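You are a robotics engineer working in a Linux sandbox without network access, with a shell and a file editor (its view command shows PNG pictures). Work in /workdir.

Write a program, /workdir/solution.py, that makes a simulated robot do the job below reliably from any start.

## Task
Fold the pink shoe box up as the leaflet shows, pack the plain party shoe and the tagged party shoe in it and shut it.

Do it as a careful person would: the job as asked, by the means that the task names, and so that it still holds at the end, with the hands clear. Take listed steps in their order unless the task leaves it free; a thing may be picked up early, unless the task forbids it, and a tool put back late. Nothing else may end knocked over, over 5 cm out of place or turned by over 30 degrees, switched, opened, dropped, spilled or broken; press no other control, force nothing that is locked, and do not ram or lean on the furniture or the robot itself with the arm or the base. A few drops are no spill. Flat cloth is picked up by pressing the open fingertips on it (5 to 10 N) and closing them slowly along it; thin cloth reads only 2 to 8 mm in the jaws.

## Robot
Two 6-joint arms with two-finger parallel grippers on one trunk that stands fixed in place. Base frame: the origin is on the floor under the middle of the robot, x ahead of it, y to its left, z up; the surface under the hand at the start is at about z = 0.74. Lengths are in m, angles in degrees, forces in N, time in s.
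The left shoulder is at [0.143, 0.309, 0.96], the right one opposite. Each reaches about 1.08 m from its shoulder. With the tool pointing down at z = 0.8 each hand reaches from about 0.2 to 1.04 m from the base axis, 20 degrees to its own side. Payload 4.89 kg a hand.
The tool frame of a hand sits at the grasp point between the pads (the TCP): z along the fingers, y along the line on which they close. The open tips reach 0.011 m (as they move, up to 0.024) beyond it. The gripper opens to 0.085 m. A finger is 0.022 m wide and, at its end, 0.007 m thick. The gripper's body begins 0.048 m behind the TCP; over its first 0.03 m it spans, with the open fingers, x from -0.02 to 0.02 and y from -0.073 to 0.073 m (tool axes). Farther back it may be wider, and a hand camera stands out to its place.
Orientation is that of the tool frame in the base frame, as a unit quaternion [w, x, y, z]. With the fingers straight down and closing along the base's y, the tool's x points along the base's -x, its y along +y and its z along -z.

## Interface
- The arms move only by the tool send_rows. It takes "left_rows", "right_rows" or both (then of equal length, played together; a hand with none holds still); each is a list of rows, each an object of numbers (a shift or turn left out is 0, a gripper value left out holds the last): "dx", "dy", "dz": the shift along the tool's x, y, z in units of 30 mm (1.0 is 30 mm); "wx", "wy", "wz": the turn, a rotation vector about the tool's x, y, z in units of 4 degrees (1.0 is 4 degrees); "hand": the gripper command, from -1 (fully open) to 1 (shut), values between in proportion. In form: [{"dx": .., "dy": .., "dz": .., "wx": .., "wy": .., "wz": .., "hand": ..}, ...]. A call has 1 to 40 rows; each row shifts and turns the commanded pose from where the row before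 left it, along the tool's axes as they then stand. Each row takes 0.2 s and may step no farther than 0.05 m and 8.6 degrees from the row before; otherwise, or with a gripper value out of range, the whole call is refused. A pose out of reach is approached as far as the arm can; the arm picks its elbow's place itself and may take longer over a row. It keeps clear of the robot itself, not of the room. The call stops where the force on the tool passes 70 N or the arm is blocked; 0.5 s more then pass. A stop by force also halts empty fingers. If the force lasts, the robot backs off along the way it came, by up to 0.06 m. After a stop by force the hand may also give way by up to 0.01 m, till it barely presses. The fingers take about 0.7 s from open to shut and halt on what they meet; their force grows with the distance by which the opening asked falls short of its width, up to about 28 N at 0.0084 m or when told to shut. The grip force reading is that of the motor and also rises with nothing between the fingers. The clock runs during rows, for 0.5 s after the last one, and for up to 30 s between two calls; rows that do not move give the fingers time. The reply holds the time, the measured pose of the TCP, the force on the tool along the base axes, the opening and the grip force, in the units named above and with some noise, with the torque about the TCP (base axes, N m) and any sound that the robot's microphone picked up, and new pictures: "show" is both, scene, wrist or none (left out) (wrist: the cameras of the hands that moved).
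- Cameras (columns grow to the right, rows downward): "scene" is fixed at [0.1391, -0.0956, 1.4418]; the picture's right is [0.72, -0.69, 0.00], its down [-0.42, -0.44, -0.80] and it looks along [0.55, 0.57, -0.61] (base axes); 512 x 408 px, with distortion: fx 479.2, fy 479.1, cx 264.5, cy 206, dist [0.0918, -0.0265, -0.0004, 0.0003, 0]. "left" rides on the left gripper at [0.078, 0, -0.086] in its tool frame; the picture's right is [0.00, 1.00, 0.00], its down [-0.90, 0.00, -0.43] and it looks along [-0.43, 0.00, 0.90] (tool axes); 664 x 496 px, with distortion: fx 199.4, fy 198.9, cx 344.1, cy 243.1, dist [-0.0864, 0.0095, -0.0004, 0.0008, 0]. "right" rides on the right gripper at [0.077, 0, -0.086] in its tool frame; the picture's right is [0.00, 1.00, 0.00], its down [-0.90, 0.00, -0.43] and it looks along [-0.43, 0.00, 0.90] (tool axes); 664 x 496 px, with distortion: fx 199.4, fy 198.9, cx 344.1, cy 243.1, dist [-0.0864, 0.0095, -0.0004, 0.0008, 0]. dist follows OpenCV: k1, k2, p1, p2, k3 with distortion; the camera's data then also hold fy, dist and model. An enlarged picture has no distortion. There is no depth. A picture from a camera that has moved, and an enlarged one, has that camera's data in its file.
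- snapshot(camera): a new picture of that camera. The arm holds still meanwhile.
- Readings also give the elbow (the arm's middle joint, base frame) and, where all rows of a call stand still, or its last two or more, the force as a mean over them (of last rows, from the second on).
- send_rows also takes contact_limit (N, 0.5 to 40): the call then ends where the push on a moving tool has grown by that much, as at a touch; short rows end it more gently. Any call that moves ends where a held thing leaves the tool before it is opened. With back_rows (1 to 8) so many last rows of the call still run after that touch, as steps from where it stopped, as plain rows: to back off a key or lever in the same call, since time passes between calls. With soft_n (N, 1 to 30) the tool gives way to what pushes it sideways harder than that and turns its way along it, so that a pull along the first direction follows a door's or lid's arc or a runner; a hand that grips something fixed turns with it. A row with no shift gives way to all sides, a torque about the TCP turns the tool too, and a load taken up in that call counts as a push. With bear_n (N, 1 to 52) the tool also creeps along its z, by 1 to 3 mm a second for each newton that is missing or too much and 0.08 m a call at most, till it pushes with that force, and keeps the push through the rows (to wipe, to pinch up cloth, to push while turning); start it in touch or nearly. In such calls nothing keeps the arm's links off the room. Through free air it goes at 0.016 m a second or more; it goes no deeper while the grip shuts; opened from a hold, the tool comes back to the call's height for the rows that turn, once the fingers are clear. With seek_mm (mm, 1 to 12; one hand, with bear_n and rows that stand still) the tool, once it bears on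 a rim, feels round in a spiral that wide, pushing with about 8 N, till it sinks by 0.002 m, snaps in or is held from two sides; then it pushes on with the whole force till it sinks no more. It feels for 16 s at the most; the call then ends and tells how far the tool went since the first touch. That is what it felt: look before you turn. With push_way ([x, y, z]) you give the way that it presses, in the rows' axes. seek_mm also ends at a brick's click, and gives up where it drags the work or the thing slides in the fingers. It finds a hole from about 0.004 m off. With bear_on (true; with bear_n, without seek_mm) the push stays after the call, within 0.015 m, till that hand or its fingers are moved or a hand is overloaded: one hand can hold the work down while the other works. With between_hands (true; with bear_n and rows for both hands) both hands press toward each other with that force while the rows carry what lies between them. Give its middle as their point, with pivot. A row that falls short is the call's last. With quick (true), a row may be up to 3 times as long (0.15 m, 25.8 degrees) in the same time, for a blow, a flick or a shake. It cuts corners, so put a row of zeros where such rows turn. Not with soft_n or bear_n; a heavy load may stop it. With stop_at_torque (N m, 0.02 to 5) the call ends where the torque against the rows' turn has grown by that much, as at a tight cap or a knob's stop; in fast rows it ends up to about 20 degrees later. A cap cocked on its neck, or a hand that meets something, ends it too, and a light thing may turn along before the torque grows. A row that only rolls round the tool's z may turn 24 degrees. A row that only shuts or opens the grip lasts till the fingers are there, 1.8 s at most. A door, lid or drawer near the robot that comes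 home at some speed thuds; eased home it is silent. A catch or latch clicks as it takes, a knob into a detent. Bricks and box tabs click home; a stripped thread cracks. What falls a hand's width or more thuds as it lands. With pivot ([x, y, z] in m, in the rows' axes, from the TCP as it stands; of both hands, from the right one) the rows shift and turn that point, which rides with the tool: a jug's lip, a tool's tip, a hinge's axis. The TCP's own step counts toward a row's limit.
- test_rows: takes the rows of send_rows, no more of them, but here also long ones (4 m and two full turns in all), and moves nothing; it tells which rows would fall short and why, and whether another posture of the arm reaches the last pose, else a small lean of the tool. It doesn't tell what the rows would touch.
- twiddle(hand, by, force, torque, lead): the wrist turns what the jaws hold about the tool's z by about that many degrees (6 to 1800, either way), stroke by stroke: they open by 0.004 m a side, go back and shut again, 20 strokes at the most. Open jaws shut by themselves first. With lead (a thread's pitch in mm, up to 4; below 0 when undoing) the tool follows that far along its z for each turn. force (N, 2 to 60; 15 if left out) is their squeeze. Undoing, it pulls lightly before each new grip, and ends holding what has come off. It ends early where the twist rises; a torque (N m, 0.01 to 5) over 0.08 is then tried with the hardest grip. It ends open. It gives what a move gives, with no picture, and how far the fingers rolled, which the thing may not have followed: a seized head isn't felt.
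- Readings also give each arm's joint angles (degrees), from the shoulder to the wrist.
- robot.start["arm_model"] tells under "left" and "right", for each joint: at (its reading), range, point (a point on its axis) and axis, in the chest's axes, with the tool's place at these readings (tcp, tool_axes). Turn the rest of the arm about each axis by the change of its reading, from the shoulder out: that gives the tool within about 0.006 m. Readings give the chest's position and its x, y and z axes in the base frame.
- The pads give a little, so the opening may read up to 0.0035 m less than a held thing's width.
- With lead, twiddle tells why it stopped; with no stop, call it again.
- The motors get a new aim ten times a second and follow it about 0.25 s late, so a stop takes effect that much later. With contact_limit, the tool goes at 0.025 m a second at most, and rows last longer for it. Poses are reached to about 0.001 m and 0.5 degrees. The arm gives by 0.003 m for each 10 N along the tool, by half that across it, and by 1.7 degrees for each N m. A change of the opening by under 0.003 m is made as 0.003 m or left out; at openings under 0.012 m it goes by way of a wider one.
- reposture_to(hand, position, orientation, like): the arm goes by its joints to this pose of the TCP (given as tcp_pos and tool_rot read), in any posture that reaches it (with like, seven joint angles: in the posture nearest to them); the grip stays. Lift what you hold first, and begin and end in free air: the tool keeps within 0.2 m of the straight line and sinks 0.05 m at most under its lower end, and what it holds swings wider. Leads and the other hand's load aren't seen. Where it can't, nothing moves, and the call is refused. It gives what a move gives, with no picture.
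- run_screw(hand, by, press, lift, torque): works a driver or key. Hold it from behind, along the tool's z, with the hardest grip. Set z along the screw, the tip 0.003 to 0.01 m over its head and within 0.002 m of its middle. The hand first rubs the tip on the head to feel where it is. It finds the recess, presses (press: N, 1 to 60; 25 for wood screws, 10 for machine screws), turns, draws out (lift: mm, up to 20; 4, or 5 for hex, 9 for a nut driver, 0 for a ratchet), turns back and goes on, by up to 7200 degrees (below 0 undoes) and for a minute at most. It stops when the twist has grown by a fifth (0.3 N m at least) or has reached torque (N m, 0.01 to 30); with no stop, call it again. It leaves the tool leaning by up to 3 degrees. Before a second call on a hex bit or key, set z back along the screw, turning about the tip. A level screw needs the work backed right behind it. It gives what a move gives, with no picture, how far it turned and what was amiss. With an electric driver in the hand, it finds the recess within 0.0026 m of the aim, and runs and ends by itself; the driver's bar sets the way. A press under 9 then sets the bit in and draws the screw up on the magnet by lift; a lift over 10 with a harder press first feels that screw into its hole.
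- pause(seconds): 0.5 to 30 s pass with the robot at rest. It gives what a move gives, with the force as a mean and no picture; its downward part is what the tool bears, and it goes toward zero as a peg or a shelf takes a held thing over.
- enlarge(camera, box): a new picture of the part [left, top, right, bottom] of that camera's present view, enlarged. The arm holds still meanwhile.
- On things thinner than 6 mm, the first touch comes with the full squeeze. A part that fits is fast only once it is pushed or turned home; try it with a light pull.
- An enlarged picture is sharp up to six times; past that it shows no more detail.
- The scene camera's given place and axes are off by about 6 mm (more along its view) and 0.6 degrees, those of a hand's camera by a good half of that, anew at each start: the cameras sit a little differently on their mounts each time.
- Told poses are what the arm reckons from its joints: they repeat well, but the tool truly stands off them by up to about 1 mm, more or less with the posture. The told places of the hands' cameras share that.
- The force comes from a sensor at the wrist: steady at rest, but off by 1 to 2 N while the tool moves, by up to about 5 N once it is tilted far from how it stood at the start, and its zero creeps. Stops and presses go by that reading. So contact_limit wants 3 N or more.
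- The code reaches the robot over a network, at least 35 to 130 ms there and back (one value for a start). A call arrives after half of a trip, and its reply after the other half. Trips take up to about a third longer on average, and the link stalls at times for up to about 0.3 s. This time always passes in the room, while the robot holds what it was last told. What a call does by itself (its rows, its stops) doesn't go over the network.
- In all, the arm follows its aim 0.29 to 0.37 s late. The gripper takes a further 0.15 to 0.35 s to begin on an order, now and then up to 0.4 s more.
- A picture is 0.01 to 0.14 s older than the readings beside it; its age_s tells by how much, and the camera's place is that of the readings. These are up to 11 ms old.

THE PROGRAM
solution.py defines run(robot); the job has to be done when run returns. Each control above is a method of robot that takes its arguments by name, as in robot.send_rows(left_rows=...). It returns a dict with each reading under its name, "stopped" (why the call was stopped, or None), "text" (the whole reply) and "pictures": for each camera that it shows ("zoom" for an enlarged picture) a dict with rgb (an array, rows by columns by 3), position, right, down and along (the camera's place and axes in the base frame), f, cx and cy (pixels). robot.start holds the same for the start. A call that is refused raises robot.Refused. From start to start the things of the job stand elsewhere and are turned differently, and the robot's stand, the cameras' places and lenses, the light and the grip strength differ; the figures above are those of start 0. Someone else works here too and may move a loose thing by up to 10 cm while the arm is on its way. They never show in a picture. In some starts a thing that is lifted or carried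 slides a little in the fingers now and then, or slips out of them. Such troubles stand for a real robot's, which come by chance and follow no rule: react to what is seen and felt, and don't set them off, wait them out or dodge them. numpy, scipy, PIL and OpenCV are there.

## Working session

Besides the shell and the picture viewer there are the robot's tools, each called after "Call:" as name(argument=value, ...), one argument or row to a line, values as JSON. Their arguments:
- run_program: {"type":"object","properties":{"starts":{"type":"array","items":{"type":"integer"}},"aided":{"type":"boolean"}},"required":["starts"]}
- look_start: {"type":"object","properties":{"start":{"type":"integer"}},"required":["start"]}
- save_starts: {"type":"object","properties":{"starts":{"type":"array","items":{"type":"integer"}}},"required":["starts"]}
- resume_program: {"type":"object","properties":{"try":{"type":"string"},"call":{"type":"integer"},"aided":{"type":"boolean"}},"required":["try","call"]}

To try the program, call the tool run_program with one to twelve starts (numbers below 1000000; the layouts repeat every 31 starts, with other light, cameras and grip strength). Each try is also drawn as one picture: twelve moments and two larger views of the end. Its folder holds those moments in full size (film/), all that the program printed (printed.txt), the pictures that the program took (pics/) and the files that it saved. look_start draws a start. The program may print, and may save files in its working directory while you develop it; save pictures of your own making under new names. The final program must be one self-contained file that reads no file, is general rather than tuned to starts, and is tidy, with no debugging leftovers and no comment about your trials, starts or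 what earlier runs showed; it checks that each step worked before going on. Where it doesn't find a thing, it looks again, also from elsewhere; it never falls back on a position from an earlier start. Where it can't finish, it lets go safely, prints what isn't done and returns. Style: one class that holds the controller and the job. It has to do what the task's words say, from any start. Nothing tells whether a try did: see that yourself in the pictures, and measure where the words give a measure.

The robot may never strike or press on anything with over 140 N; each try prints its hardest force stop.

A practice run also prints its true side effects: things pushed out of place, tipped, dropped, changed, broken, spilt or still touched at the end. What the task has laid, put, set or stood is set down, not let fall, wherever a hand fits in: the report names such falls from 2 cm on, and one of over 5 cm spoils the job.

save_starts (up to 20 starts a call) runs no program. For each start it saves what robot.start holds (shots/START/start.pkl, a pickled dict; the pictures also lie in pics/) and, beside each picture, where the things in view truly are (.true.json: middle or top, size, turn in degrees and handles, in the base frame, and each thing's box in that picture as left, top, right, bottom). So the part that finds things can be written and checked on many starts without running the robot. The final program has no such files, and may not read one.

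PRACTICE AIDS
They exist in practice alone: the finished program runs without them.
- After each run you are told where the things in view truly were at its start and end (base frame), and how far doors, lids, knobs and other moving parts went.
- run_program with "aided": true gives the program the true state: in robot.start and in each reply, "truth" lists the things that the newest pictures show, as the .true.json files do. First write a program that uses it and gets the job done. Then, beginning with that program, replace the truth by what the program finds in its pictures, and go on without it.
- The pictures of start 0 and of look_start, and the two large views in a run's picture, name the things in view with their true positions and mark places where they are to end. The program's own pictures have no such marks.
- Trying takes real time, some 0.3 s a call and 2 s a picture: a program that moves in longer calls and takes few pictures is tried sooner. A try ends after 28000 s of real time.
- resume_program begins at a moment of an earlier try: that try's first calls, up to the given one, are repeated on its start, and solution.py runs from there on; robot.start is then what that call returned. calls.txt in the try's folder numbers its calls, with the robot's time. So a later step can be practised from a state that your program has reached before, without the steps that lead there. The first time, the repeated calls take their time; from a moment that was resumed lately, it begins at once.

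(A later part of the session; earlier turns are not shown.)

Call:
run_program(
  starts=[55,82,61,124,100,102,110,114,131,140],
  aided=true,
)

```text
start 55: the program ran to its end; ended at 796 s after 339 calls; force stops 0; side effects: none; picture: runs/119_start55/film.png
truly, at the start (base frame, m): pink shoe box middle [0.374, 0.472, 0.741], turned -79.0 degrees; plain party shoe middle [0.635, 0.69, 0.76], turned -22.0 degrees; pink shoe box inside top [0.378, 0.473, 0.743], turned -79.0 degrees; tagged party shoe middle [0.616, 0.164, 0.76], turned -41.0 degrees; pink shoe box left lid wing middle [0.548, 0.63, 0.741], turned to 0.0 degrees (shut 90.0, open 0.0); pink shoe box lid middle [0.57, 0.512, 0.741], turned to -0.0 degrees (shut 90.0, open 0.0); pink shoe box back wall middle [0.473, 0.492, 0.741], turned to -0.0 degrees (shut 90.0, open 0.0); pink shoe box left back ear middle [0.445, 0.625, 0.741], turned to 0.0 degrees (shut 90.0, open 0.0); pink shoe box tuck flap middle [0.663, 0.53, 0.741], turned to -0.0 degrees (shut 90.0, open 0.0); pink shoe box right lid wing middle [0.595, 0.394, 0.741], turned to 0.0 degrees (shut 90.0, open 0.0); pink shoe box left outer wall middle [0.346, 0.61, 0.741], turned to 0.0 degrees (shut 90.0, open 0.0); pink shoe box right back ear middle [0.498, 0.358, 0.741], turned to 0.0 degrees (shut 90.0, open 0.0); pink shoe box left wall top middle [0.34, 0.644, 0.741], turned to 0.0 degrees (shut 90.0, open 0.0); pink shoe box left inner wall middle [0.333, 0.677, 0.741], turned to 0.0 degrees (shut 90.0, open 0.0); leather sole middle [0.625, -0.105, 0.782], turned 180.0 degrees; steel shank middle [0.665, -0.027, 0.779], turned 180.0 degrees
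truly, at the end (base frame, m): pink shoe box right wall top middle [0.518, 0.096, 0.805], turned to 86.1 degrees (shut 90.0, open 0.0); pink shoe box left wall top middle [0.635, 0.271, 0.805], turned to 86.4 degrees (shut 90.0, open 0.0); pink shoe box right lid wing middle [0.522, 0.103, 0.779], turned to 88.6 degrees (shut 90.0, open 0.0); pink shoe box left lid wing middle [0.63, 0.265, 0.779], turned to 87.9 degrees (shut 90.0, open 0.0); pink shoe box right outer wall middle [0.517, 0.093, 0.773], turned to 89.6 degrees (shut 90.0, open 0.0); pink shoe box right inner wall middle [0.52, 0.099, 0.774], turned to 93.7 degrees (shut 90.0, open 0.0); pink shoe box left outer wall middle [0.637, 0.274, 0.773], turned to 89.6 degrees (shut 90.0, open 0.0); pink shoe box left inner wall middle [0.633, 0.268, 0.774], turned to 94.0 degrees (shut 90.0, open 0.0); leaflet middle [0.834, 0.366, 0.873], turned -93.0 degrees; pink shoe box lid middle [0.577, 0.183, 0.802], turned to 90.7 degrees (shut 90.0, open 0.0); pink shoe box front wall middle [0.519, 0.222, 0.773], turned to 89.2 degrees (shut 90.0, open 0.0); leather sole middle [0.625, -0.105, 0.782], turned 180.0 degrees; pink shoe box tuck flap middle [0.521, 0.22, 0.772], turned to 88.9 degrees (shut 90.0, open 0.0); pink shoe box back wall middle [0.634, 0.146, 0.773], turned to 91.2 degrees (shut 90.0, open 0.0); steel shank middle [0.665, -0.027, 0.779], turned 180.0 degrees; sole rest middle [0.625, -0.08, 0.77], turned -180.0 degrees
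truly, parts that move: pink shoe box left lid wing turns from 90 (shut) to 0 (open) degrees: 0 at the start, -0.6 to 93.9 on the way, 87.9 at the end; pink shoe box lid turns from 90 (shut) to 0 (open) degrees: -0 at the start, -1.1 to 90.7 on the way, 90.7 at the end; pink shoe box back wall turns from 90 (shut) to 0 (open) degrees: -0 at the start, -0.1 to 154.6 on the way, 91.2 at the end; pink shoe box left back ear turns from 90 (shut) to 0 (open) degrees: 0 at the start, -52.9 to 159.8 on the way, 89.6 at the end; pink shoe box tuck flap turns from 90 (shut) to 0 (open) degrees: -0 at the start, -0.9 to 114.6 on the way, 88.9 at the end; pink shoe box right lid wing turns from 90 (shut) to 0 (open) degrees: 0 at the start, -1.7 to 94.6 on the way, 88.6 at the end; pink shoe box left outer wall turns from 90 (shut) to 0 (open) degrees: 0 at the start, 0 to 90.5 on the way, 89.6 at the end; pink shoe box right back ear turns from 90 (shut) to 0 (open) degrees: 0 at the start, -52.9 to 154.3 on the way, 89.6 at the end
[277] down |r [-29 -5 37] F[ 1 -1 1] w39.6 STOP in row 9 (right hand): the force on the tool changed by as much as was asked; the commanded pose now lies on the row's line, as far along as the tool go
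DONE

start 82: the program ran to its end; ended at 809 s after 363 calls; force stops 0; side effects: none; picture: runs/119_start82/film.png
truly, at the start (base frame, m): pink shoe box middle [0.372, 0.426, 0.741], turned -67.0 degrees; plain party shoe middle [0.619, 0.697, 0.76], turned 2.0 degrees; pink shoe box inside top [0.375, 0.427, 0.743], turned -67.0 degrees; tagged party shoe middle [0.578, 0.189, 0.76], turned 2.0 degrees; leather sole middle [0.625, -0.105, 0.782], turned 180.0 degrees; steel shank middle [0.665, -0.027, 0.779], turned 180.0 degrees; sole rest middle [0.625, -0.08, 0.77], turned -180.0 degrees; unsoled court shoe middle [0.625, -0.229, 0.83], turned -180.0 degrees; pink shoe box back wall middle [0.464, 0.465, 0.741], turned to -0.0 degrees (shut 90.0, open 0.0); pink shoe box left back ear middle [0.41, 0.59, 0.741], turned to 0.0 degrees (shut 90.0, open 0.0); pink shoe box left outer wall middle [0.317, 0.555, 0.741], turned to 0.0 degrees (shut 90.0, open 0.0); pink shoe box lid middle [0.555, 0.504, 0.741], turned to -0.0 degrees (shut 90.0, open 0.0); pink shoe box left lid wing middle [0.51, 0.616, 0.741], turned to 0.0 degrees (shut 90.0, open 0.0); pink shoe box left wall top middle [0.303, 0.587, 0.741], turned to 0.0 degrees (shut 90.0, open 0.0); pink shoe box left inner wall middle [0.29, 0.618, 0.741], turned to 0.0 degrees (shut 90.0, open 0.0); pink shoe box right inner wall middle [0.454, 0.233, 0.741], turned to 0.0 degrees (shut 90.0, open 0.0)
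truly, at the end (base frame, m): pink shoe box right wall top middle [0.53, 0.094, 0.805], turned to 86.8 degrees (shut 90.0, open 0.0); pink shoe box left wall top middle [0.645, 0.269, 0.805], turned to 84.4 degrees (shut 90.0, open 0.0); pink shoe box right lid wing middle [0.533, 0.1, 0.779], turned to 88.1 degrees (shut 90.0, open 0.0); pink shoe box left lid wing middle [0.64, 0.264, 0.779], turned to 87.9 degrees (shut 90.0, open 0.0); pink shoe box right outer wall middle [0.528, 0.091, 0.773], turned to 89.6 degrees (shut 90.0, open 0.0); pink shoe box right inner wall middle [0.532, 0.096, 0.774], turned to 93.4 degrees (shut 90.0, open 0.0); pink shoe box left outer wall middle [0.647, 0.272, 0.773], turned to 89.6 degrees (shut 90.0, open 0.0); pink shoe box left inner wall middle [0.643, 0.267, 0.774], turned to 96.0 degrees (shut 90.0, open 0.0); pink shoe box lid middle [0.588, 0.181, 0.802], turned to 90.7 degrees (shut 90.0, open 0.0); leather sole middle [0.625, -0.105, 0.782], turned 180.0 degrees; pink shoe box front wall middle [0.529, 0.22, 0.773], turned to 89.2 degrees (shut 90.0, open 0.0); leaflet middle [0.838, 0.486, 0.873], turned -92.0 degrees; pink shoe box tuck flap middle [0.532, 0.218, 0.772], turned to 88.9 degrees (shut 90.0, open 0.0); steel shank middle [0.665, -0.027, 0.779], turned 180.0 degrees; pink shoe box back wall middle [0.644, 0.144, 0.773], turned to 91.2 degrees (shut 90.0, open 0.0); sole rest middle [0.625, -0.08, 0.77], turned -180.0 degrees
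truly, parts that move: pink shoe box back wall turns from 90 (shut) to 0 (open) degrees: -0 at the start, -0.3 to 154.8 on the way, 91.2 at the end; pink shoe box left back ear turns from 90 (shut) to 0 (open) degrees: 0 at the start, -54.2 to 161.1 on the way, 89.6 at the end; pink shoe box left outer wall turns from 90 (shut) to 0 (open) degrees: 0 at the start, -0.1 to 90.5 on the way, 89.6 at the end; pink shoe box lid turns from 90 (shut) to 0 (open) degrees: -0 at the start, -0.3 to 90.7 on the way, 90.7 at the end; pink shoe box left lid wing turns from 90 (shut) to 0 (open) degrees: 0 at the start, -0.2 to 94.5 on the way, 87.9 at the end; pink shoe box left wall top turns from 90 (shut) to 0 (open) degrees: 0 at the start, -0.8 to 88.6 on the way, 84.4 at the end; pink shoe box left inner wall turns from 90 (shut) to 0 (open) degrees: 0 at the start, 0 to 131.8 on the way, 96 at the end; pink shoe box right inner wall turns from 90 (shut) to 0 (open) degrees: 0 at the start, 0 to 125.1 on the way, 93.4 at the end
[44] HALTED |l [ 53 -19 3] F[ 2 0 41] w0.0 err[4 1 0] |r [-101 -85 67] F[2 1 0] w0.0 ## right hand out of reach, approached as far as the arm can: row 12 (row 12: the arm would meet the other arm; sho
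[301] down |r [-31 -6 33] F[1 1 2] w42.0 STOP in row 9 (right hand): the force on the tool changed by as much as was asked; the commanded pose now lies on the row's line, as far along as the tool got
DONE

start 61: the program ran to its end; ended at 825 s after 375 calls; force stops 0; side effects: none; picture: runs/119_start61/film.png
truly, at the start (base frame, m): pink shoe box middle [0.356, 0.371, 0.741], turned -72.0 degrees; plain party shoe middle [0.579, 0.602, 0.76], turned -15.0 degrees; pink shoe box inside top [0.36, 0.373, 0.743], turned -72.0 degrees; tagged party shoe middle [0.536, 0.09, 0.76], turned 16.0 degrees; pink shoe box left back ear middle [0.407, 0.532, 0.741], turned to 0.0 degrees (shut 90.0, open 0.0); pink shoe box left outer wall middle [0.311, 0.504, 0.741], turned to 0.0 degrees (shut 90.0, open 0.0); pink shoe box left wall top middle [0.3, 0.537, 0.741], turned to 0.0 degrees (shut 90.0, open 0.0); pink shoe box left inner wall middle [0.289, 0.57, 0.741], turned to 0.0 degrees (shut 90.0, open 0.0); pink shoe box back wall middle [0.451, 0.403, 0.741], turned to -0.0 degrees (shut 90.0, open 0.0); pink shoe box left lid wing middle [0.509, 0.55, 0.741], turned to 0.0 degrees (shut 90.0, open 0.0); pink shoe box left front ear middle [0.219, 0.469, 0.741], turned to -0.0 degrees (shut 90.0, open 0.0); steel shank middle [0.665, -0.077, 0.779], turned 180.0 degrees; pink shoe box lid middle [0.545, 0.435, 0.741], turned to 0.0 degrees (shut 90.0, open 0.0); pink shoe box front wall middle [0.261, 0.34, 0.741], turned to 0.0 degrees (shut 90.0, open 0.0); leather sole middle [0.625, -0.155, 0.782], turned 180.0 degrees; sole rest middle [0.625, -0.13, 0.77], turned -180.0 degrees
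truly, at the end (base frame, m): pink shoe box right wall top middle [0.616, 0.073, 0.805], turned to 85.4 degrees (shut 90.0, open 0.0); pink shoe box left wall top middle [0.521, 0.26, 0.804], turned to 92.5 degrees (shut 90.0, open 0.0); pink shoe box right lid wing middle [0.612, 0.079, 0.779], turned to 87.9 degrees (shut 90.0, open 0.0); pink shoe box right outer wall middle [0.618, 0.07, 0.773], turned to 89.6 degrees (shut 90.0, open 0.0); pink shoe box left lid wing middle [0.524, 0.253, 0.778], turned to 89.0 degrees (shut 90.0, open 0.0); pink shoe box right inner wall middle [0.615, 0.076, 0.774], turned to 95.0 degrees (shut 90.0, open 0.0); pink shoe box left front ear middle [0.487, 0.243, 0.772], turned to 89.6 degrees (shut 90.0, open 0.0); pink shoe box left outer wall middle [0.52, 0.263, 0.773], turned to 89.6 degrees (shut 90.0, open 0.0); pink shoe box left inner wall middle [0.523, 0.257, 0.773], turned to 86.9 degrees (shut 90.0, open 0.0); steel shank middle [0.665, -0.077, 0.779], turned 180.0 degrees; pink shoe box lid middle [0.569, 0.167, 0.802], turned to 90.7 degrees (shut 90.0, open 0.0); leather sole middle [0.625, -0.155, 0.782], turned 180.0 degrees; pink shoe box front wall middle [0.507, 0.135, 0.773], turned to 89.2 degrees (shut 90.0, open 0.0); pink shoe box tuck flap middle [0.51, 0.136, 0.772], turned to 88.9 degrees (shut 90.0, open 0.0); pink shoe box back wall middle [0.63, 0.197, 0.773], turned to 91.2 degrees (shut 90.0, open 0.0); sole rest middle [0.625, -0.13, 0.77], turned -180.0 degrees
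truly, parts that move: pink shoe box left back ear turns from 90 (shut) to 0 (open) degrees: 0 at the start, -70.1 to 157 on the way, 89.6 at the end; pink shoe box left outer wall turns from 90 (shut) to 0 (open) degrees: 0 at the start, -0.6 to 90.5 on the way, 89.6 at the end; pink shoe box left wall top turns from 90 (shut) to 0 (open) degrees: 0 at the start, -0.8 to 94.1 on the way, 92.5 at the end; pink shoe box left inner wall turns from 90 (shut) to 0 (open) degrees: 0 at the start, 0 to 110.2 on the way, 86.9 at the end; pink shoe box back wall turns from 90 (shut) to 0 (open) degrees: -0 at the start, -0.1 to 159.6 on the way, 91.2 at the end; pink shoe box left lid wing turns from 90 (shut) to 0 (open) degrees: 0 at the start, 0 to 95.4 on the way, 89 at the end; pink shoe box left front ear turns from 90 (shut) to 0 (open) degrees: -0 at the start, -46.6 to 159.3 on the way, 89.6 at the end; pink shoe box lid turns from 90 (shut) to 0 (open) degrees: 0 at the start, -8.2 to 90.7 on the way, 90.7 at the end
[104] down |r [ 368 -189 31] F[-1 -0 1] w40.0 STOP in row 2 (right hand): the force on the tool changed by as much as was asked; the commanded pose now lies on the row's line, as far along as the tool
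[120] down |r [ 396 -178 18] F[ 0 -0 -0] w42.3 STOP in row 3 (right hand): the force on the tool changed by as much as was asked; the commanded pose now lies on the row's line, as far along as the too
[178] pressed 2 |r [ 33 -101 11] F[-2 -2 2] w9.9 STOP in row 5 (right hand): the held thing left the tool; the commanded pose is now the measured one
DONE

start 124: the program ran to its end; ended at 753 s after 327 calls; force stops 1, the hardest at 70 N; side effects: none; picture: runs/119_start124/film.png
truly, at the start (base frame, m): pink shoe box middle [0.549, 0.478, 0.741], turned -88.0 degrees; plain party shoe middle [0.742, 0.73, 0.76], turned 25.0 degrees; pink shoe box inside top [0.553, 0.478, 0.743], turned -88.0 degrees; tagged party shoe middle [0.647, 0.184, 0.76], turned 17.0 degrees; pink shoe box left front ear middle [0.444, 0.61, 0.741], turned to -0.0 degrees (shut 90.0, open 0.0); pink shoe box front wall middle [0.448, 0.474, 0.741], turned to 0.0 degrees (shut 90.0, open 0.0); pink shoe box left outer wall middle [0.543, 0.618, 0.741], turned to 0.0 degrees (shut 90.0, open 0.0); pink shoe box left wall top middle [0.542, 0.652, 0.741], turned to 0.0 degrees (shut 90.0, open 0.0); pink shoe box left inner wall middle [0.541, 0.687, 0.741], turned to 0.0 degrees (shut 90.0, open 0.0); pink shoe box right inner wall middle [0.557, 0.269, 0.741], turned to 0.0 degrees (shut 90.0, open 0.0); leather sole middle [0.775, -0.055, 0.782], turned 180.0 degrees; pink shoe box left back ear middle [0.643, 0.617, 0.741], turned to 0.0 degrees (shut 90.0, open 0.0); pink shoe box right wall top middle [0.555, 0.303, 0.741], turned to 0.0 degrees (shut 90.0, open 0.0); sole rest middle [0.775, -0.03, 0.77], turned -180.0 degrees; steel shank middle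 [0.815, 0.023, 0.779], turned 180.0 degrees; pink shoe box right front ear middle [0.455, 0.338, 0.741], turned to -0.0 degrees (shut 90.0, open 0.0)
truly, at the end (base frame, m): pink shoe box right wall top middle [0.626, 0.145, 0.805], turned to 87.6 degrees (shut 90.0, open 0.0); pink shoe box left wall top middle [0.703, 0.341, 0.805], turned to 88.2 degrees (shut 90.0, open 0.0); pink shoe box right lid wing middle [0.628, 0.152, 0.78], turned to 88.7 degrees (shut 90.0, open 0.0); pink shoe box left lid wing middle [0.699, 0.334, 0.78], turned to 87.9 degrees (shut 90.0, open 0.0); pink shoe box right outer wall middle [0.625, 0.142, 0.773], turned to 89.6 degrees (shut 90.0, open 0.0); pink shoe box right inner wall middle [0.628, 0.148, 0.774], turned to 92.0 degrees (shut 90.0, open 0.0); pink shoe box left outer wall middle [0.704, 0.344, 0.773], turned to 89.6 degrees (shut 90.0, open 0.0); pink shoe box left inner wall middle [0.702, 0.338, 0.774], turned to 92.2 degrees (shut 90.0, open 0.0); pink shoe box lid middle [0.665, 0.243, 0.803], turned to 89.7 degrees (shut 90.0, open 0.0); pink shoe box tuck flap middle [0.603, 0.267, 0.774], turned to 89.9 degrees (shut 90.0, open 0.0); pink shoe box front wall middle [0.6, 0.268, 0.773], turned to 89.1 degrees (shut 90.0, open 0.0); pink shoe box back wall middle [0.728, 0.218, 0.773], turned to 91.2 degrees (shut 90.0, open 0.0); leather sole middle [0.775, -0.055, 0.782], turned 180.0 degrees; steel shank middle [0.815, 0.023, 0.779], turned 180.0 degrees; sole rest middle [0.775, -0.03, 0.77], turned -180.0 degrees; unsoled court shoe middle [0.775, -0.18, 0.83], turned -179.0 degrees
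truly, parts that move: pink shoe box left front ear turns from 90 (shut) to 0 (open) degrees: -0 at the start, -34.5 to 160.2 on the way, 89.6 at the end; pink shoe box front wall turns from 90 (shut) to 0 (open) degrees: 0 at the start, 0 to 148.5 on the way, 89.1 at the end; pink shoe box left outer wall turns from 90 (shut) to 0 (open) degrees: 0 at the start, 0 to 90.5 on the way, 89.6 at the end; pink shoe box left wall top turns from 90 (shut) to 0 (open) degrees: 0 at the start, -0.7 to 92.9 on the way, 88.2 at the end; pink shoe box left inner wall turns from 90 (shut) to 0 (open) degrees: 0 at the start, 0 to 131 on the way, 92.2 at the end; pink shoe box right inner wall turns from 90 (shut) to 0 (open) degrees: 0 at the start, 0 to 119.9 on the way, 92 at the end; pink shoe box left back ear turns from 90 (shut) to 0 (open) degrees: 0 at the start, -45 to 157.2 on the way, 89.6 at the end; pink shoe box right wall top turns from 90 (shut) to 0 (open) degrees: 0 at the start, 0 to 91.4 on the way, 87.6 at the end
[232] down |l [-3 6 23] F[0 1 2] w43.6 STOP in row 10 (left hand): the force on the tool changed by as much as was asked; the commanded pose now lies on the row's line, as far along as the tool got
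[265] down |r [-29 -2 37] F[ 2 -1 -0] w40.0 STOP in row 8 (right hand): the force on the tool changed by as much as was asked; the commanded pose now lies on the row's line, as far along as the tool g
DONE

start 100: the program ran to its end; ended at 793 s after 340 calls; force stops 1, the hardest at 70 N; side effects: none; picture: runs/119_start100/film.png
truly, at the start (base frame, m): pink shoe box middle [0.69, -0.004, 0.741], turned -144.0 degrees; plain party shoe middle [0.996, 0.019, 0.76], turned -55.0 degrees; pink shoe box inside top [0.692, -0.007, 0.743], turned -144.0 degrees; tagged party shoe middle [0.686, -0.337, 0.76], turned -78.0 degrees; pink shoe box front wall middle [0.631, 0.077, 0.741], turned to 0.0 degrees (shut 90.0, open 0.0); pink shoe box right front ear middle [0.522, -0.004, 0.741], turned to -0.0 degrees (shut 90.0, open 0.0); steel shank middle [0.557, -0.524, 0.779], turned 135.0 degrees; pink shoe box right lid wing middle [0.712, -0.237, 0.741], turned to 0.0 degrees (shut 90.0, open 0.0); pink shoe box right back ear middle [0.639, -0.164, 0.741], turned to 0.0 degrees (shut 90.0, open 0.0); leather sole middle [0.473, -0.552, 0.782], turned 135.0 degrees; pink shoe box left front ear middle [0.741, 0.157, 0.741], turned to -0.0 degrees (shut 90.0, open 0.0); pink shoe box right inner wall middle [0.521, -0.127, 0.741], turned to 0.0 degrees (shut 90.0, open 0.0); sole rest middle [0.491, -0.534, 0.77], turned 135.0 degrees; pink shoe box right wall top middle [0.549, -0.107, 0.741], turned to 0.0 degrees (shut 90.0, open 0.0); pink shoe box right outer wall middle [0.577, -0.086, 0.741], turned to 0.0 degrees (shut 90.0, open 0.0); pink shoe box left outer wall middle [0.803, 0.079, 0.741], turned to 0.0 degrees (shut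 90.0, open 0.0)
truly, at the end (base frame, m): pink shoe box right wall top middle [0.571, -0.138, 0.805], turned to 89.1 degrees (shut 90.0, open 0.0); pink shoe box left wall top middle [0.654, 0.055, 0.805], turned to 86.9 degrees (shut 90.0, open 0.0); pink shoe box right lid wing middle [0.573, -0.131, 0.779], turned to 87.9 degrees (shut 90.0, open 0.0); pink shoe box left lid wing middle [0.65, 0.049, 0.779], turned to 87.9 degrees (shut 90.0, open 0.0); pink shoe box right outer wall middle [0.57, -0.141, 0.773], turned to 89.6 degrees (shut 90.0, open 0.0); pink shoe box right inner wall middle [0.572, -0.135, 0.774], turned to 91.3 degrees (shut 90.0, open 0.0); pink shoe box left outer wall middle [0.655, 0.058, 0.773], turned to 89.6 degrees (shut 90.0, open 0.0); pink shoe box left inner wall middle [0.652, 0.052, 0.774], turned to 93.5 degrees (shut 90.0, open 0.0); pink shoe box lid middle [0.612, -0.042, 0.803], turned to 90.4 degrees (shut 90.0, open 0.0); pink shoe box tuck flap middle [0.551, -0.016, 0.773], turned to 89.3 degrees (shut 90.0, open 0.0); pink shoe box front wall middle [0.548, -0.014, 0.773], turned to 89.2 degrees (shut 90.0, open 0.0); pink shoe box back wall middle [0.675, -0.069, 0.773], turned to 91.2 degrees (shut 90.0, open 0.0); steel shank middle [0.557, -0.524, 0.779], turned 135.0 degrees; leather sole middle [0.473, -0.552, 0.782], turned 135.0 degrees; sole rest middle [0.491, -0.534, 0.77], turned 135.0 degrees
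truly, parts that move: pink shoe box front wall turns from 90 (shut) to 0 (open) degrees: 0 at the start, 0 to 152.3 on the way, 89.2 at the end; pink shoe box right front ear turns from 90 (shut) to 0 (open) degrees: -0 at the start, -49.7 to 156.6 on the way, 89.6 at the end; pink shoe box right lid wing turns from 90 (shut) to 0 (open) degrees: 0 at the start, -0.4 to 94.8 on the way, 87.9 at the end; pink shoe box right back ear turns from 90 (shut) to 0 (open) degrees: 0 at the start, -59.9 to 154.2 on the way, 89.6 at the end; pink shoe box left front ear turns from 90 (shut) to 0 (open) degrees: -0 at the start, -49.7 to 159.9 on the way, 89.6 at the end; pink shoe box right inner wall turns from 90 (shut) to 0 (open) degrees: 0 at the start, 0 to 125.4 on the way, 91.3 at the end; pink shoe box right wall top turns from 90 (shut) to 0 (open) degrees: 0 at the start, 0 to 93.4 on the way, 89.1 at the end; pink shoe box right outer wall turns from 90 (shut) to 0 (open) degrees: 0 at the start, -0.1 to 90.4 on the way, 89.6 at the end
DONE

start 102: the program ran to its end; ended at 792 s after 337 calls; force stops 0; side effects: none; picture: runs/119_start102/film.png
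truly, at the start (base frame, m): pink shoe box middle [0.675, -0.14, 0.742], turned -149.0 degrees; plain party shoe middle [0.974, -0.115, 0.76], turned -48.0 degrees; pink shoe box inside top [0.677, -0.143, 0.743], turned -149.0 degrees; tagged party shoe middle [0.6, -0.448, 0.76], turned -38.0 degrees; pink shoe box front wall middle [0.623, -0.054, 0.742], turned to 0.0 degrees (shut 90.0, open 0.0); pink shoe box left front ear middle [0.74, 0.016, 0.742], turned to -0.0 degrees (shut 90.0, open 0.0); pink shoe box right inner wall middle [0.496, -0.248, 0.742], turned to 0.0 degrees (shut 90.0, open 0.0); pink shoe box right front ear middle [0.507, -0.125, 0.742], turned to 0.0 degrees (shut 90.0, open 0.0); pink shoe box right back ear middle [0.61, -0.295, 0.742], turned to 0.0 degrees (shut 90.0, open 0.0); pink shoe box right wall top middle [0.525, -0.23, 0.742], turned to 0.0 degrees (shut 90.0, open 0.0); leather sole middle [0.473, -0.693, 0.782], turned 135.0 degrees; steel shank middle [0.557, -0.666, 0.779], turned 135.0 degrees; pink shoe box right lid wing middle [0.676, -0.374, 0.742], turned to 0.0 degrees (shut 90.0, open 0.0); pink shoe box right outer wall middle [0.555, -0.212, 0.742], turned to 0.0 degrees (shut 90.0, open 0.0); sole rest middle [0.491, -0.675, 0.77], turned 135.0 degrees; pink shoe box left outer wall middle [0.794, -0.067, 0.742], turned to -0.0 degrees (shut 90.0, open 0.0)
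truly, at the end (base frame, m): pink shoe box right wall top middle [0.648, -0.21, 0.805], turned to 87.2 degrees (shut 90.0, open 0.0); pink shoe box left wall top middle [0.727, -0.015, 0.805], turned to 86.5 degrees (shut 90.0, open 0.0); pink shoe box right lid wing middle [0.65, -0.203, 0.779], turned to 88.3 degrees (shut 90.0, open 0.0); pink shoe box left lid wing middle [0.723, -0.021, 0.779], turned to 87.9 degrees (shut 90.0, open 0.0); pink shoe box right outer wall middle [0.647, -0.213, 0.773], turned to 89.6 degrees (shut 90.0, open 0.0); pink shoe box right inner wall middle [0.649, -0.207, 0.774], turned to 92.9 degrees (shut 90.0, open 0.0); pink shoe box left outer wall middle [0.728, -0.012, 0.773], turned to 89.6 degrees (shut 90.0, open 0.0); pink shoe box left inner wall middle [0.726, -0.018, 0.774], turned to 93.9 degrees (shut 90.0, open 0.0); pink shoe box lid middle [0.688, -0.113, 0.802], turned to 90.8 degrees (shut 90.0, open 0.0); pink shoe box front wall middle [0.623, -0.086, 0.773], turned to 89.2 degrees (shut 90.0, open 0.0); pink shoe box tuck flap middle [0.626, -0.088, 0.772], turned to 88.8 degrees (shut 90.0, open 0.0); pink shoe box back wall middle [0.751, -0.138, 0.773], turned to 91.2 degrees (shut 90.0, open 0.0)
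truly, parts that move: pink shoe box front wall turns from 90 (shut) to 0 (open) degrees: 0 at the start, 0 to 152.9 on the way, 89.2 at the end; pink shoe box left front ear turns from 90 (shut) to 0 (open) degrees: -0 at the start, -51.6 to 158.1 on the way, 89.6 at the end; pink shoe box right inner wall turns from 90 (shut) to 0 (open) degrees: 0 at the start, 0 to 123.6 on the way, 92.9 at the end; pink shoe box right front ear turns from 90 (shut) to 0 (open) degrees: 0 at the start, -51.6 to 157.3 on the way, 89.6 at the end; pink shoe box right back ear turns from 90 (shut) to 0 (open) degrees: 0 at the start, -61.3 to 153.5 on the way, 89.6 at the end; pink shoe box right wall top turns from 90 (shut) to 0 (open) degrees: 0 at the start, 0 to 91.8 on the way, 87.2 at the end; pink shoe box right lid wing turns from 90 (shut) to 0 (open) degrees: 0 at the start, -0.6 to 95 on the way, 88.3 at the end; pink shoe box right outer wall turns from 90 (shut) to 0 (open) degrees: 0 at the start, 0 to 90.8 on the way, 89.6 at the end
[231] down |l [-3 7 22] F[0 1 2] w39.6 STOP in row 10 (left hand): the force on the tool changed by as much as was asked; the commanded pose now lies on the row's line, as far along as the tool got
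DONE

start 110: the program ran to its end; ended at 814 s after 340 calls; force stops 0; side effects: none; picture: runs/119_start110/film.png
truly, at the start (base frame, m): pink shoe box middle [0.71, 0.009, 0.741], turned -141.0 degrees; plain party shoe middle [1.001, -0.032, 0.76], turned -38.0 degrees; pink shoe box inside top [0.712, 0.006, 0.743], turned -141.0 degrees; tagged party shoe middle [0.686, -0.334, 0.76], turned -64.0 degrees; steel shank middle [0.557, -0.524, 0.779], turned 135.0 degrees; pink shoe box right lid wing middle [0.743, -0.223, 0.741], turned to 0.0 degrees (shut 90.0, open 0.0); leather sole middle [0.474, -0.552, 0.782], turned 135.0 degrees; sole rest middle [0.491, -0.534, 0.77], turned 135.0 degrees; pink shoe box right back ear middle [0.666, -0.153, 0.741], turned to 0.0 degrees (shut 90.0, open 0.0); pink shoe box front wall middle [0.647, 0.087, 0.741], turned to 0.0 degrees (shut 90.0, open 0.0); pink shoe box left front ear middle [0.753, 0.172, 0.741], turned to -0.0 degrees (shut 90.0, open 0.0); pink shoe box right front ear middle [0.542, 0.001, 0.741], turned to -0.0 degrees (shut 90.0, open 0.0); pink shoe box right inner wall middle [0.547, -0.122, 0.741], turned to 0.0 degrees (shut 90.0, open 0.0); pink shoe box right wall top middle [0.574, -0.101, 0.741], turned to 0.0 degrees (shut 90.0, open 0.0); pink shoe box tuck flap middle [0.895, -0.22, 0.741], turned to -0.0 degrees (shut 90.0, open 0.0); pink shoe box right outer wall middle [0.601, -0.079, 0.741], turned to 0.0 degrees (shut 90.0, open 0.0)
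truly, at the end (base frame, m): pink shoe box right wall top middle [0.598, -0.118, 0.805], turned to 87.5 degrees (shut 90.0, open 0.0); pink shoe box left wall top middle [0.68, 0.076, 0.805], turned to 85.2 degrees (shut 90.0, open 0.0); pink shoe box right lid wing middle [0.6, -0.111, 0.78], turned to 88.0 degrees (shut 90.0, open 0.0); pink shoe box left lid wing middle [0.676, 0.07, 0.78], turned to 87.9 degrees (shut 90.0, open 0.0); pink shoe box right outer wall middle [0.597, -0.121, 0.773], turned to 89.6 degrees (shut 90.0, open 0.0); pink shoe box right inner wall middle [0.6, -0.115, 0.774], turned to 92.7 degrees (shut 90.0, open 0.0); pink shoe box left outer wall middle [0.682, 0.079, 0.773], turned to 89.6 degrees (shut 90.0, open 0.0); pink shoe box left inner wall middle [0.679, 0.073, 0.774], turned to 95.1 degrees (shut 90.0, open 0.0); pink shoe box lid middle [0.64, -0.021, 0.803], turned to 89.9 degrees (shut 90.0, open 0.0); pink shoe box tuck flap middle [0.578, 0.005, 0.774], turned to 89.7 degrees (shut 90.0, open 0.0); pink shoe box front wall middle [0.575, 0.006, 0.773], turned to 89.2 degrees (shut 90.0, open 0.0); pink shoe box back wall middle [0.702, -0.048, 0.773], turned to 91.2 degrees (shut 90.0, open 0.0); steel shank middle [0.557, -0.524, 0.779], turned 135.0 degrees
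truly, parts that move: pink shoe box right lid wing turns from 90 (shut) to 0 (open) degrees: 0 at the start, -0.7 to 94.6 on the way, 88 at the end; pink shoe box right back ear turns from 90 (shut) to 0 (open) degrees: 0 at the start, -64 to 154.9 on the way, 89.6 at the end; pink shoe box front wall turns from 90 (shut) to 0 (open) degrees: 0 at the start, 0 to 152.4 on the way, 89.2 at the end; pink shoe box left front ear turns from 90 (shut) to 0 (open) degrees: -0 at the start, -49.9 to 161.1 on the way, 89.6 at the end; pink shoe box right front ear turns from 90 (shut) to 0 (open) degrees: -0 at the start, -49.9 to 151.1 on the way, 89.6 at the end; pink shoe box right inner wall turns from 90 (shut) to 0 (open) degrees: 0 at the start, 0 to 126.6 on the way, 92.7 at the end; pink shoe box right wall top turns from 90 (shut) to 0 (open) degrees: 0 at the start, 0 to 92.4 on the way, 87.5 at the end; pink shoe box tuck flap turns from 90 (shut) to 0 (open) degrees: -0 at the start, -0 to 117.4 on the way, 89.7 at the end
[234] down |l [-4 6 24] F[-0 -0 1] w39.6 STOP in row 10 (left hand): the force on the tool changed by as much as was asked; the commanded pose now lies on the row's line, as far along as the tool got
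DONE

start 114: the program ran to its end; ended at 793 s after 357 calls; force stops 0; side effects: none; picture: runs/119_start114/film.png
truly, at the start (base frame, m): pink shoe box middle [0.682, -0.166, 0.741], turned -128.0 degrees; plain party shoe middle [0.994, -0.123, 0.76], turned -44.0 degrees; pink shoe box inside top [0.686, -0.168, 0.743], turned -128.0 degrees; tagged party shoe middle [0.669, -0.492, 0.76], turned -51.0 degrees; pink shoe box right inner wall middle [0.554, -0.331, 0.741], turned to 0.0 degrees (shut 90.0, open 0.0); pink shoe box right wall top middle [0.575, -0.304, 0.741], turned to 0.0 degrees (shut 90.0, open 0.0); pink shoe box right outer wall middle [0.597, -0.276, 0.741], turned to 0.0 degrees (shut 90.0, open 0.0); pink shoe box right back ear middle [0.678, -0.334, 0.741], turned to 0.0 degrees (shut 90.0, open 0.0); pink shoe box left front ear middle [0.687, 0.003, 0.741], turned to -0.0 degrees (shut 90.0, open 0.0); pink shoe box right front ear middle [0.521, -0.213, 0.741], turned to -0.0 degrees (shut 90.0, open 0.0); steel shank middle [0.557, -0.666, 0.779], turned 135.0 degrees; leather sole middle [0.474, -0.693, 0.782], turned 135.0 degrees; pink shoe box front wall middle [0.603, -0.104, 0.741], turned to 0.0 degrees (shut 90.0, open 0.0); pink shoe box right lid wing middle [0.768, -0.384, 0.741], turned to 0.0 degrees (shut 90.0, open 0.0); sole rest middle [0.491, -0.675, 0.77], turned 135.0 degrees; pink shoe box left outer wall middle [0.768, -0.055, 0.741], turned to 0.0 degrees (shut 90.0, open 0.0)
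truly, at the end (base frame, m): pink shoe box right wall top middle [0.656, -0.203, 0.805], turned to 84.0 degrees (shut 90.0, open 0.0); pink shoe box left wall top middle [0.735, -0.008, 0.805], turned to 84.3 degrees (shut 90.0, open 0.0); pink shoe box right lid wing middle [0.658, -0.196, 0.779], turned to 88.7 degrees (shut 90.0, open 0.0); pink shoe box left lid wing middle [0.731, -0.015, 0.779], turned to 87.9 degrees (shut 90.0, open 0.0); pink shoe box right outer wall middle [0.655, -0.207, 0.773], turned to 89.6 degrees (shut 90.0, open 0.0); pink shoe box right inner wall middle [0.657, -0.2, 0.774], turned to 95.6 degrees (shut 90.0, open 0.0); pink shoe box left outer wall middle [0.736, -0.005, 0.773], turned to 89.6 degrees (shut 90.0, open 0.0); pink shoe box left inner wall middle [0.734, -0.011, 0.774], turned to 96.1 degrees (shut 90.0, open 0.0); pink shoe box lid middle [0.696, -0.106, 0.802], turned to 90.7 degrees (shut 90.0, open 0.0); pink shoe box front wall middle [0.631, -0.08, 0.773], turned to 89.3 degrees (shut 90.0, open 0.0); pink shoe box tuck flap middle [0.634, -0.081, 0.772], turned to 88.9 degrees (shut 90.0, open 0.0); pink shoe box back wall middle [0.759, -0.132, 0.773], turned to 91.1 degrees (shut 90.0, open 0.0)
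truly, parts that move: pink shoe box right inner wall turns from 90 (shut) to 0 (open) degrees: 0 at the start, 0 to 125.2 on the way, 95.6 at the end; pink shoe box right wall top turns from 90 (shut) to 0 (open) degrees: 0 at the start, 0 to 88 on the way, 84 at the end; pink shoe box right outer wall turns from 90 (shut) to 0 (open) degrees: 0 at the start, -0.1 to 90.7 on the way, 89.6 at the end; pink shoe box right back ear turns from 90 (shut) to 0 (open) degrees: 0 at the start, -63.3 to 154.5 on the way, 89.6 at the end; pink shoe box left front ear turns from 90 (shut) to 0 (open) degrees: -0 at the start, -46.8 to 159.5 on the way, 89.6 at the end; pink shoe box right front ear turns from 90 (shut) to 0 (open) degrees: -0 at the start, -46.8 to 157.6 on the way, 89.6 at the end; pink shoe box front wall turns from 90 (shut) to 0 (open) degrees: 0 at the start, 0 to 151.5 on the way, 89.3 at the end; pink shoe box right lid wing turns from 90 (shut) to 0 (open) degrees: 0 at the start, -0.3 to 94.4 on the way, 88.7 at the end
[228] down |l [ 32 254 17] F[0 2 1] w40.3 STOP in row 3 (left hand): the force on the tool changed by as much as was asked; the commanded pose now lies on the row's line, as far along as the tool got
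DONE

start 131: the program ran to its end; ended at 773 s after 336 calls; force stops 0; side effects: none; picture: runs/119_start131/film.png
truly, at the start (base frame, m): pink shoe box middle [0.69, -0.004, 0.741], turned -144.0 degrees; plain party shoe middle [0.996, 0.019, 0.76], turned -55.0 degrees; pink shoe box inside top [0.692, -0.007, 0.743], turned -144.0 degrees; tagged party shoe middle [0.686, -0.337, 0.76], turned -78.0 degrees; pink shoe box left front ear middle [0.741, 0.157, 0.741], turned to -0.0 degrees (shut 90.0, open 0.0); pink shoe box front wall middle [0.631, 0.077, 0.741], turned to 0.0 degrees (shut 90.0, open 0.0); pink shoe box left outer wall middle [0.803, 0.079, 0.741], turned to 0.0 degrees (shut 90.0, open 0.0); pink shoe box left wall top middle [0.831, 0.1, 0.741], turned to 0.0 degrees (shut 90.0, open 0.0); pink shoe box right front ear middle [0.522, -0.004, 0.741], turned to -0.0 degrees (shut 90.0, open 0.0); pink shoe box right inner wall middle [0.521, -0.127, 0.741], turned to 0.0 degrees (shut 90.0, open 0.0); pink shoe box left inner wall middle [0.859, 0.12, 0.741], turned to 0.0 degrees (shut 90.0, open 0.0); pink shoe box right back ear middle [0.639, -0.164, 0.741], turned to 0.0 degrees (shut 90.0, open 0.0); pink shoe box right wall top middle [0.549, -0.107, 0.741], turned to 0.0 degrees (shut 90.0, open 0.0); pink shoe box right lid wing middle [0.712, -0.237, 0.741], turned to 0.0 degrees (shut 90.0, open 0.0); steel shank middle [0.557, -0.524, 0.779], turned 135.0 degrees; pink shoe box right outer wall middle [0.577, -0.086, 0.741], turned to 0.0 degrees (shut 90.0, open 0.0)
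truly, at the end (base frame, m): pink shoe box right wall top middle [0.591, -0.125, 0.805], turned to 85.8 degrees (shut 90.0, open 0.0); pink shoe box left wall top middle [0.672, 0.069, 0.805], turned to 87.4 degrees (shut 90.0, open 0.0); pink shoe box right lid wing middle [0.593, -0.118, 0.78], turned to 88.6 degrees (shut 90.0, open 0.0); pink shoe box left lid wing middle [0.668, 0.063, 0.78], turned to 87.9 degrees (shut 90.0, open 0.0); pink shoe box right outer wall middle [0.59, -0.128, 0.773], turned to 89.6 degrees (shut 90.0, open 0.0); pink shoe box right inner wall middle [0.593, -0.122, 0.774], turned to 93.9 degrees (shut 90.0, open 0.0); pink shoe box left outer wall middle [0.673, 0.072, 0.773], turned to 89.6 degrees (shut 90.0, open 0.0); pink shoe box left inner wall middle [0.67, 0.066, 0.774], turned to 93.0 degrees (shut 90.0, open 0.0); pink shoe box lid middle [0.632, -0.028, 0.804], turned to 89.5 degrees (shut 90.0, open 0.0); pink shoe box tuck flap middle [0.57, -0.003, 0.775], turned to 90.1 degrees (shut 90.0, open 0.0); pink shoe box front wall middle [0.567, -0.002, 0.773], turned to 89.2 degrees (shut 90.0, open 0.0); pink shoe box back wall middle [0.695, -0.054, 0.773], turned to 91.2 degrees (shut 90.0, open 0.0); steel shank middle [0.557, -0.524, 0.779], turned 135.0 degrees; leather sole middle [0.473, -0.552, 0.782], turned 135.0 degrees
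truly, parts that move: pink shoe box left front ear turns from 90 (shut) to 0 (open) degrees: -0 at the start, -50.2 to 160.7 on the way, 89.6 at the end; pink shoe box front wall turns from 90 (shut) to 0 (open) degrees: 0 at the start, 0 to 152.4 on the way, 89.2 at the end; pink shoe box left outer wall turns from 90 (shut) to 0 (open) degrees: 0 at the start, -0.1 to 90.6 on the way, 89.6 at the end; pink shoe box left wall top turns from 90 (shut) to 0 (open) degrees: 0 at the start, -0.7 to 91.9 on the way, 87.4 at the end; pink shoe box right front ear turns from 90 (shut) to 0 (open) degrees: -0 at the start, -50.2 to 154.7 on the way, 89.6 at the end; pink shoe box right inner wall turns from 90 (shut) to 0 (open) degrees: 0 at the start, 0 to 126.3 on the way, 93.9 at the end; pink shoe box left inner wall turns from 90 (shut) to 0 (open) degrees: 0 at the start, 0 to 132.4 on the way, 93 at the end; pink shoe box right back ear turns from 90 (shut) to 0 (open) degrees: 0 at the start, -68.3 to 161.4 on the way, 89.6 at the end
[230] down |l [-5 10 22] F[0 1 2] w39.7 STOP in row 10 (left hand): the force on the tool changed by as much as was asked; the commanded pose now lies on the row's line, as far along as the tool got
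DONE

start 140: the program ran to its end; ended at 785 s after 349 calls; force stops 0; side effects: none; picture: runs/119_start140/film.png
truly, at the start (base frame, m): pink shoe box middle [0.632, -0.021, 0.741], turned -127.0 degrees; plain party shoe middle [1.024, -0.012, 0.76], turned -69.0 degrees; pink shoe box inside top [0.635, -0.023, 0.743], turned -127.0 degrees; tagged party shoe middle [0.628, -0.32, 0.76], turned -25.0 degrees; pink shoe box front wall middle [0.552, 0.039, 0.741], turned to 0.0 degrees (shut 90.0, open 0.0); pink shoe box left front ear middle [0.633, 0.148, 0.741], turned to -0.0 degrees (shut 90.0, open 0.0); pink shoe box left outer wall middle [0.716, 0.092, 0.741], turned to 0.0 degrees (shut 90.0, open 0.0); pink shoe box left wall top middle [0.736, 0.12, 0.741], turned to 0.0 degrees (shut 90.0, open 0.0); pink shoe box right front ear middle [0.472, -0.071, 0.741], turned to -0.0 degrees (shut 90.0, open 0.0); pink shoe box right lid wing middle [0.722, -0.237, 0.741], turned to 0.0 degrees (shut 90.0, open 0.0); pink shoe box left inner wall middle [0.757, 0.148, 0.741], turned to 0.0 degrees (shut 90.0, open 0.0); steel shank middle [0.557, -0.524, 0.779], turned 135.0 degrees; pink shoe box right back ear middle [0.631, -0.189, 0.741], turned to 0.0 degrees (shut 90.0, open 0.0); pink shoe box right outer wall middle [0.549, -0.133, 0.741], turned to 0.0 degrees (shut 90.0, open 0.0); pink shoe box back wall middle [0.713, -0.08, 0.741], turned to -0.0 degrees (shut 90.0, open 0.0); pink shoe box left back ear middle [0.793, 0.03, 0.741], turned to 0.0 degrees (shut 90.0, open 0.0)
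truly, at the end (base frame, m): pink shoe box right wall top middle [0.593, -0.141, 0.805], turned to 88.6 degrees (shut 90.0, open 0.0); pink shoe box left wall top middle [0.675, 0.053, 0.805], turned to 85.2 degrees (shut 90.0, open 0.0); pink shoe box right lid wing middle [0.595, -0.134, 0.779], turned to 88.6 degrees (shut 90.0, open 0.0); pink shoe box left lid wing middle [0.671, 0.046, 0.779], turned to 87.9 degrees (shut 90.0, open 0.0); pink shoe box right outer wall middle [0.592, -0.144, 0.773], turned to 89.6 degrees (shut 90.0, open 0.0); pink shoe box right inner wall middle [0.594, -0.138, 0.774], turned to 91.1 degrees (shut 90.0, open 0.0); pink shoe box left outer wall middle [0.676, 0.056, 0.773], turned to 89.6 degrees (shut 90.0, open 0.0); pink shoe box left inner wall middle [0.674, 0.05, 0.774], turned to 95.2 degrees (shut 90.0, open 0.0); pink shoe box lid middle [0.634, -0.044, 0.803], turned to 90.2 degrees (shut 90.0, open 0.0); pink shoe box tuck flap middle [0.573, -0.018, 0.773], turned to 89.4 degrees (shut 90.0, open 0.0); pink shoe box front wall middle [0.57, -0.017, 0.773], turned to 89.2 degrees (shut 90.0, open 0.0); steel shank middle [0.557, -0.524, 0.779], turned 135.0 degrees; leather sole middle [0.473, -0.552, 0.782], turned 135.0 degrees; sole rest middle [0.491, -0.534, 0.77], turned 135.0 degrees
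truly, parts that move: pink shoe box front wall turns from 90 (shut) to 0 (open) degrees: 0 at the start, 0 to 153.4 on the way, 89.2 at the end; pink shoe box left front ear turns from 90 (shut) to 0 (open) degrees: -0 at the start, -53.4 to 157.7 on the way, 89.6 at the end; pink shoe box left outer wall turns from 90 (shut) to 0 (open) degrees: 0 at the start, -0.1 to 90.6 on the way, 89.6 at the end; pink shoe box left wall top turns from 90 (shut) to 0 (open) degrees: 0 at the start, -0.7 to 90.3 on the way, 85.2 at the end; pink shoe box right front ear turns from 90 (shut) to 0 (open) degrees: -0 at the start, -53.4 to 156.6 on the way, 89.6 at the end; pink shoe box right lid wing turns from 90 (shut) to 0 (open) degrees: 0 at the start, -0.1 to 95.1 on the way, 88.6 at the end; pink shoe box left inner wall turns from 90 (shut) to 0 (open) degrees: 0 at the start, 0 to 132.9 on the way, 95.2 at the end; pink shoe box right back ear turns from 90 (shut) to 0 (open) degrees: 0 at the start, -59.8 to 156.5 on the way, 89.6 at the end
[231] down |l [ 31 254 22] F[1 0 1] w41.2 STOP in row 3 (left hand): the force on the tool changed by as much as was asked; the commanded pose now lies on the row's line, as far along as the tool got
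[254] down |l [-4 5 25] F[ 1 -1 1] w40.8 STOP in row 10 (left hand): the force on the tool changed by as much as was asked; the commanded pose now lies on the row's line, as far along as the tool got
DONE
```

```bash
cd /workdir; for f in core vision steps; do cp dev/$f.py dev/${f}_v18.py; done; head -3 runs/119_start124/calls.txt | cut -c1-250; for s in 124 100; do grep -n -i 'force\|stop' runs/119_start$s/calls.txt | cut -c1-220 | head -12; echo; done; for s in 55 82 61 124 100 102 110 114 131 140; do echo "-- $s: $(grep -c RETRY runs/119_start$s/log.txt) retries; pressed: $(grep -o 'pressed [0-9]' runs/119_start$s/log.txt | cut -c9 | tr -d '\n'); $(grep excess runs/119_start$s/log.txt | sed 's/np.int64//g'); $(grep '   S ' runs/119_start$s/log.txt | tail -1 | sed 's/z\[[^]]*\]//g')"; done
```

```text
1 4.4 s send_rows
2 4.5 s snapshot
3 4.6 s snapshot


-- 55: 0 retries; pressed: 22; excess [(0), (474)];    S  plain[33.  0. 23.] h-82 t0  tagge[-33.   2.  23.] h90 t0 
-- 82: 0 retries; pressed: 22; excess [(0), (436)];    S  plain[35.  2. 23.] h-86 t0  tagge[-33.   2.  23.] h90 t0 
-- 61: 0 retries; pressed: 22; excess [(4), (132)];    S  plain[35.  2. 23.] h-85 t0  tagge[-32.   4.  23.] h89 t0 
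-- 124: 0 retries; pressed: 22; excess [(0), (370)];    S  plain[34.  4. 23.] h-83 t0  tagge[-32.   5.  23.] h90 t0 
-- 100: 0 retries; pressed: 022; excess [(0), (0)];    S  plain[34.  4. 23.] h-84 t0  tagge[-31.   2.  23.] h90 t0 
-- 102: 0 retries; pressed: 22; excess [(0), (0)];    S  plain[35.  1. 23.] h-86 t0  tagge[-31.   2.  23.] h89 t0 
-- 110: 0 retries; pressed: 22; excess [(0), (0)];    S  plain[33. -1. 23.] h-83 t0  tagge[-33.  -0.  23.] h89 t0 
-- 114: 0 retries; pressed: 22; excess [(0), (0)];    S  plain[33.  4. 23.] h-83 t0  tagge[-32.   1.  23.] h89 t0 
-- 131: 0 retries; pressed: 22; excess [(0), (0)];    S  plain[34.  2. 23.] h-82 t0  tagge[-32.   1.  23.] h89 t0 
-- 140: 0 retries; pressed: 22; excess [(0), (0)];    S  plain[34. -3. 23.] h-84 t0  tagge[-32.   1.  23.] h90 t0 
```

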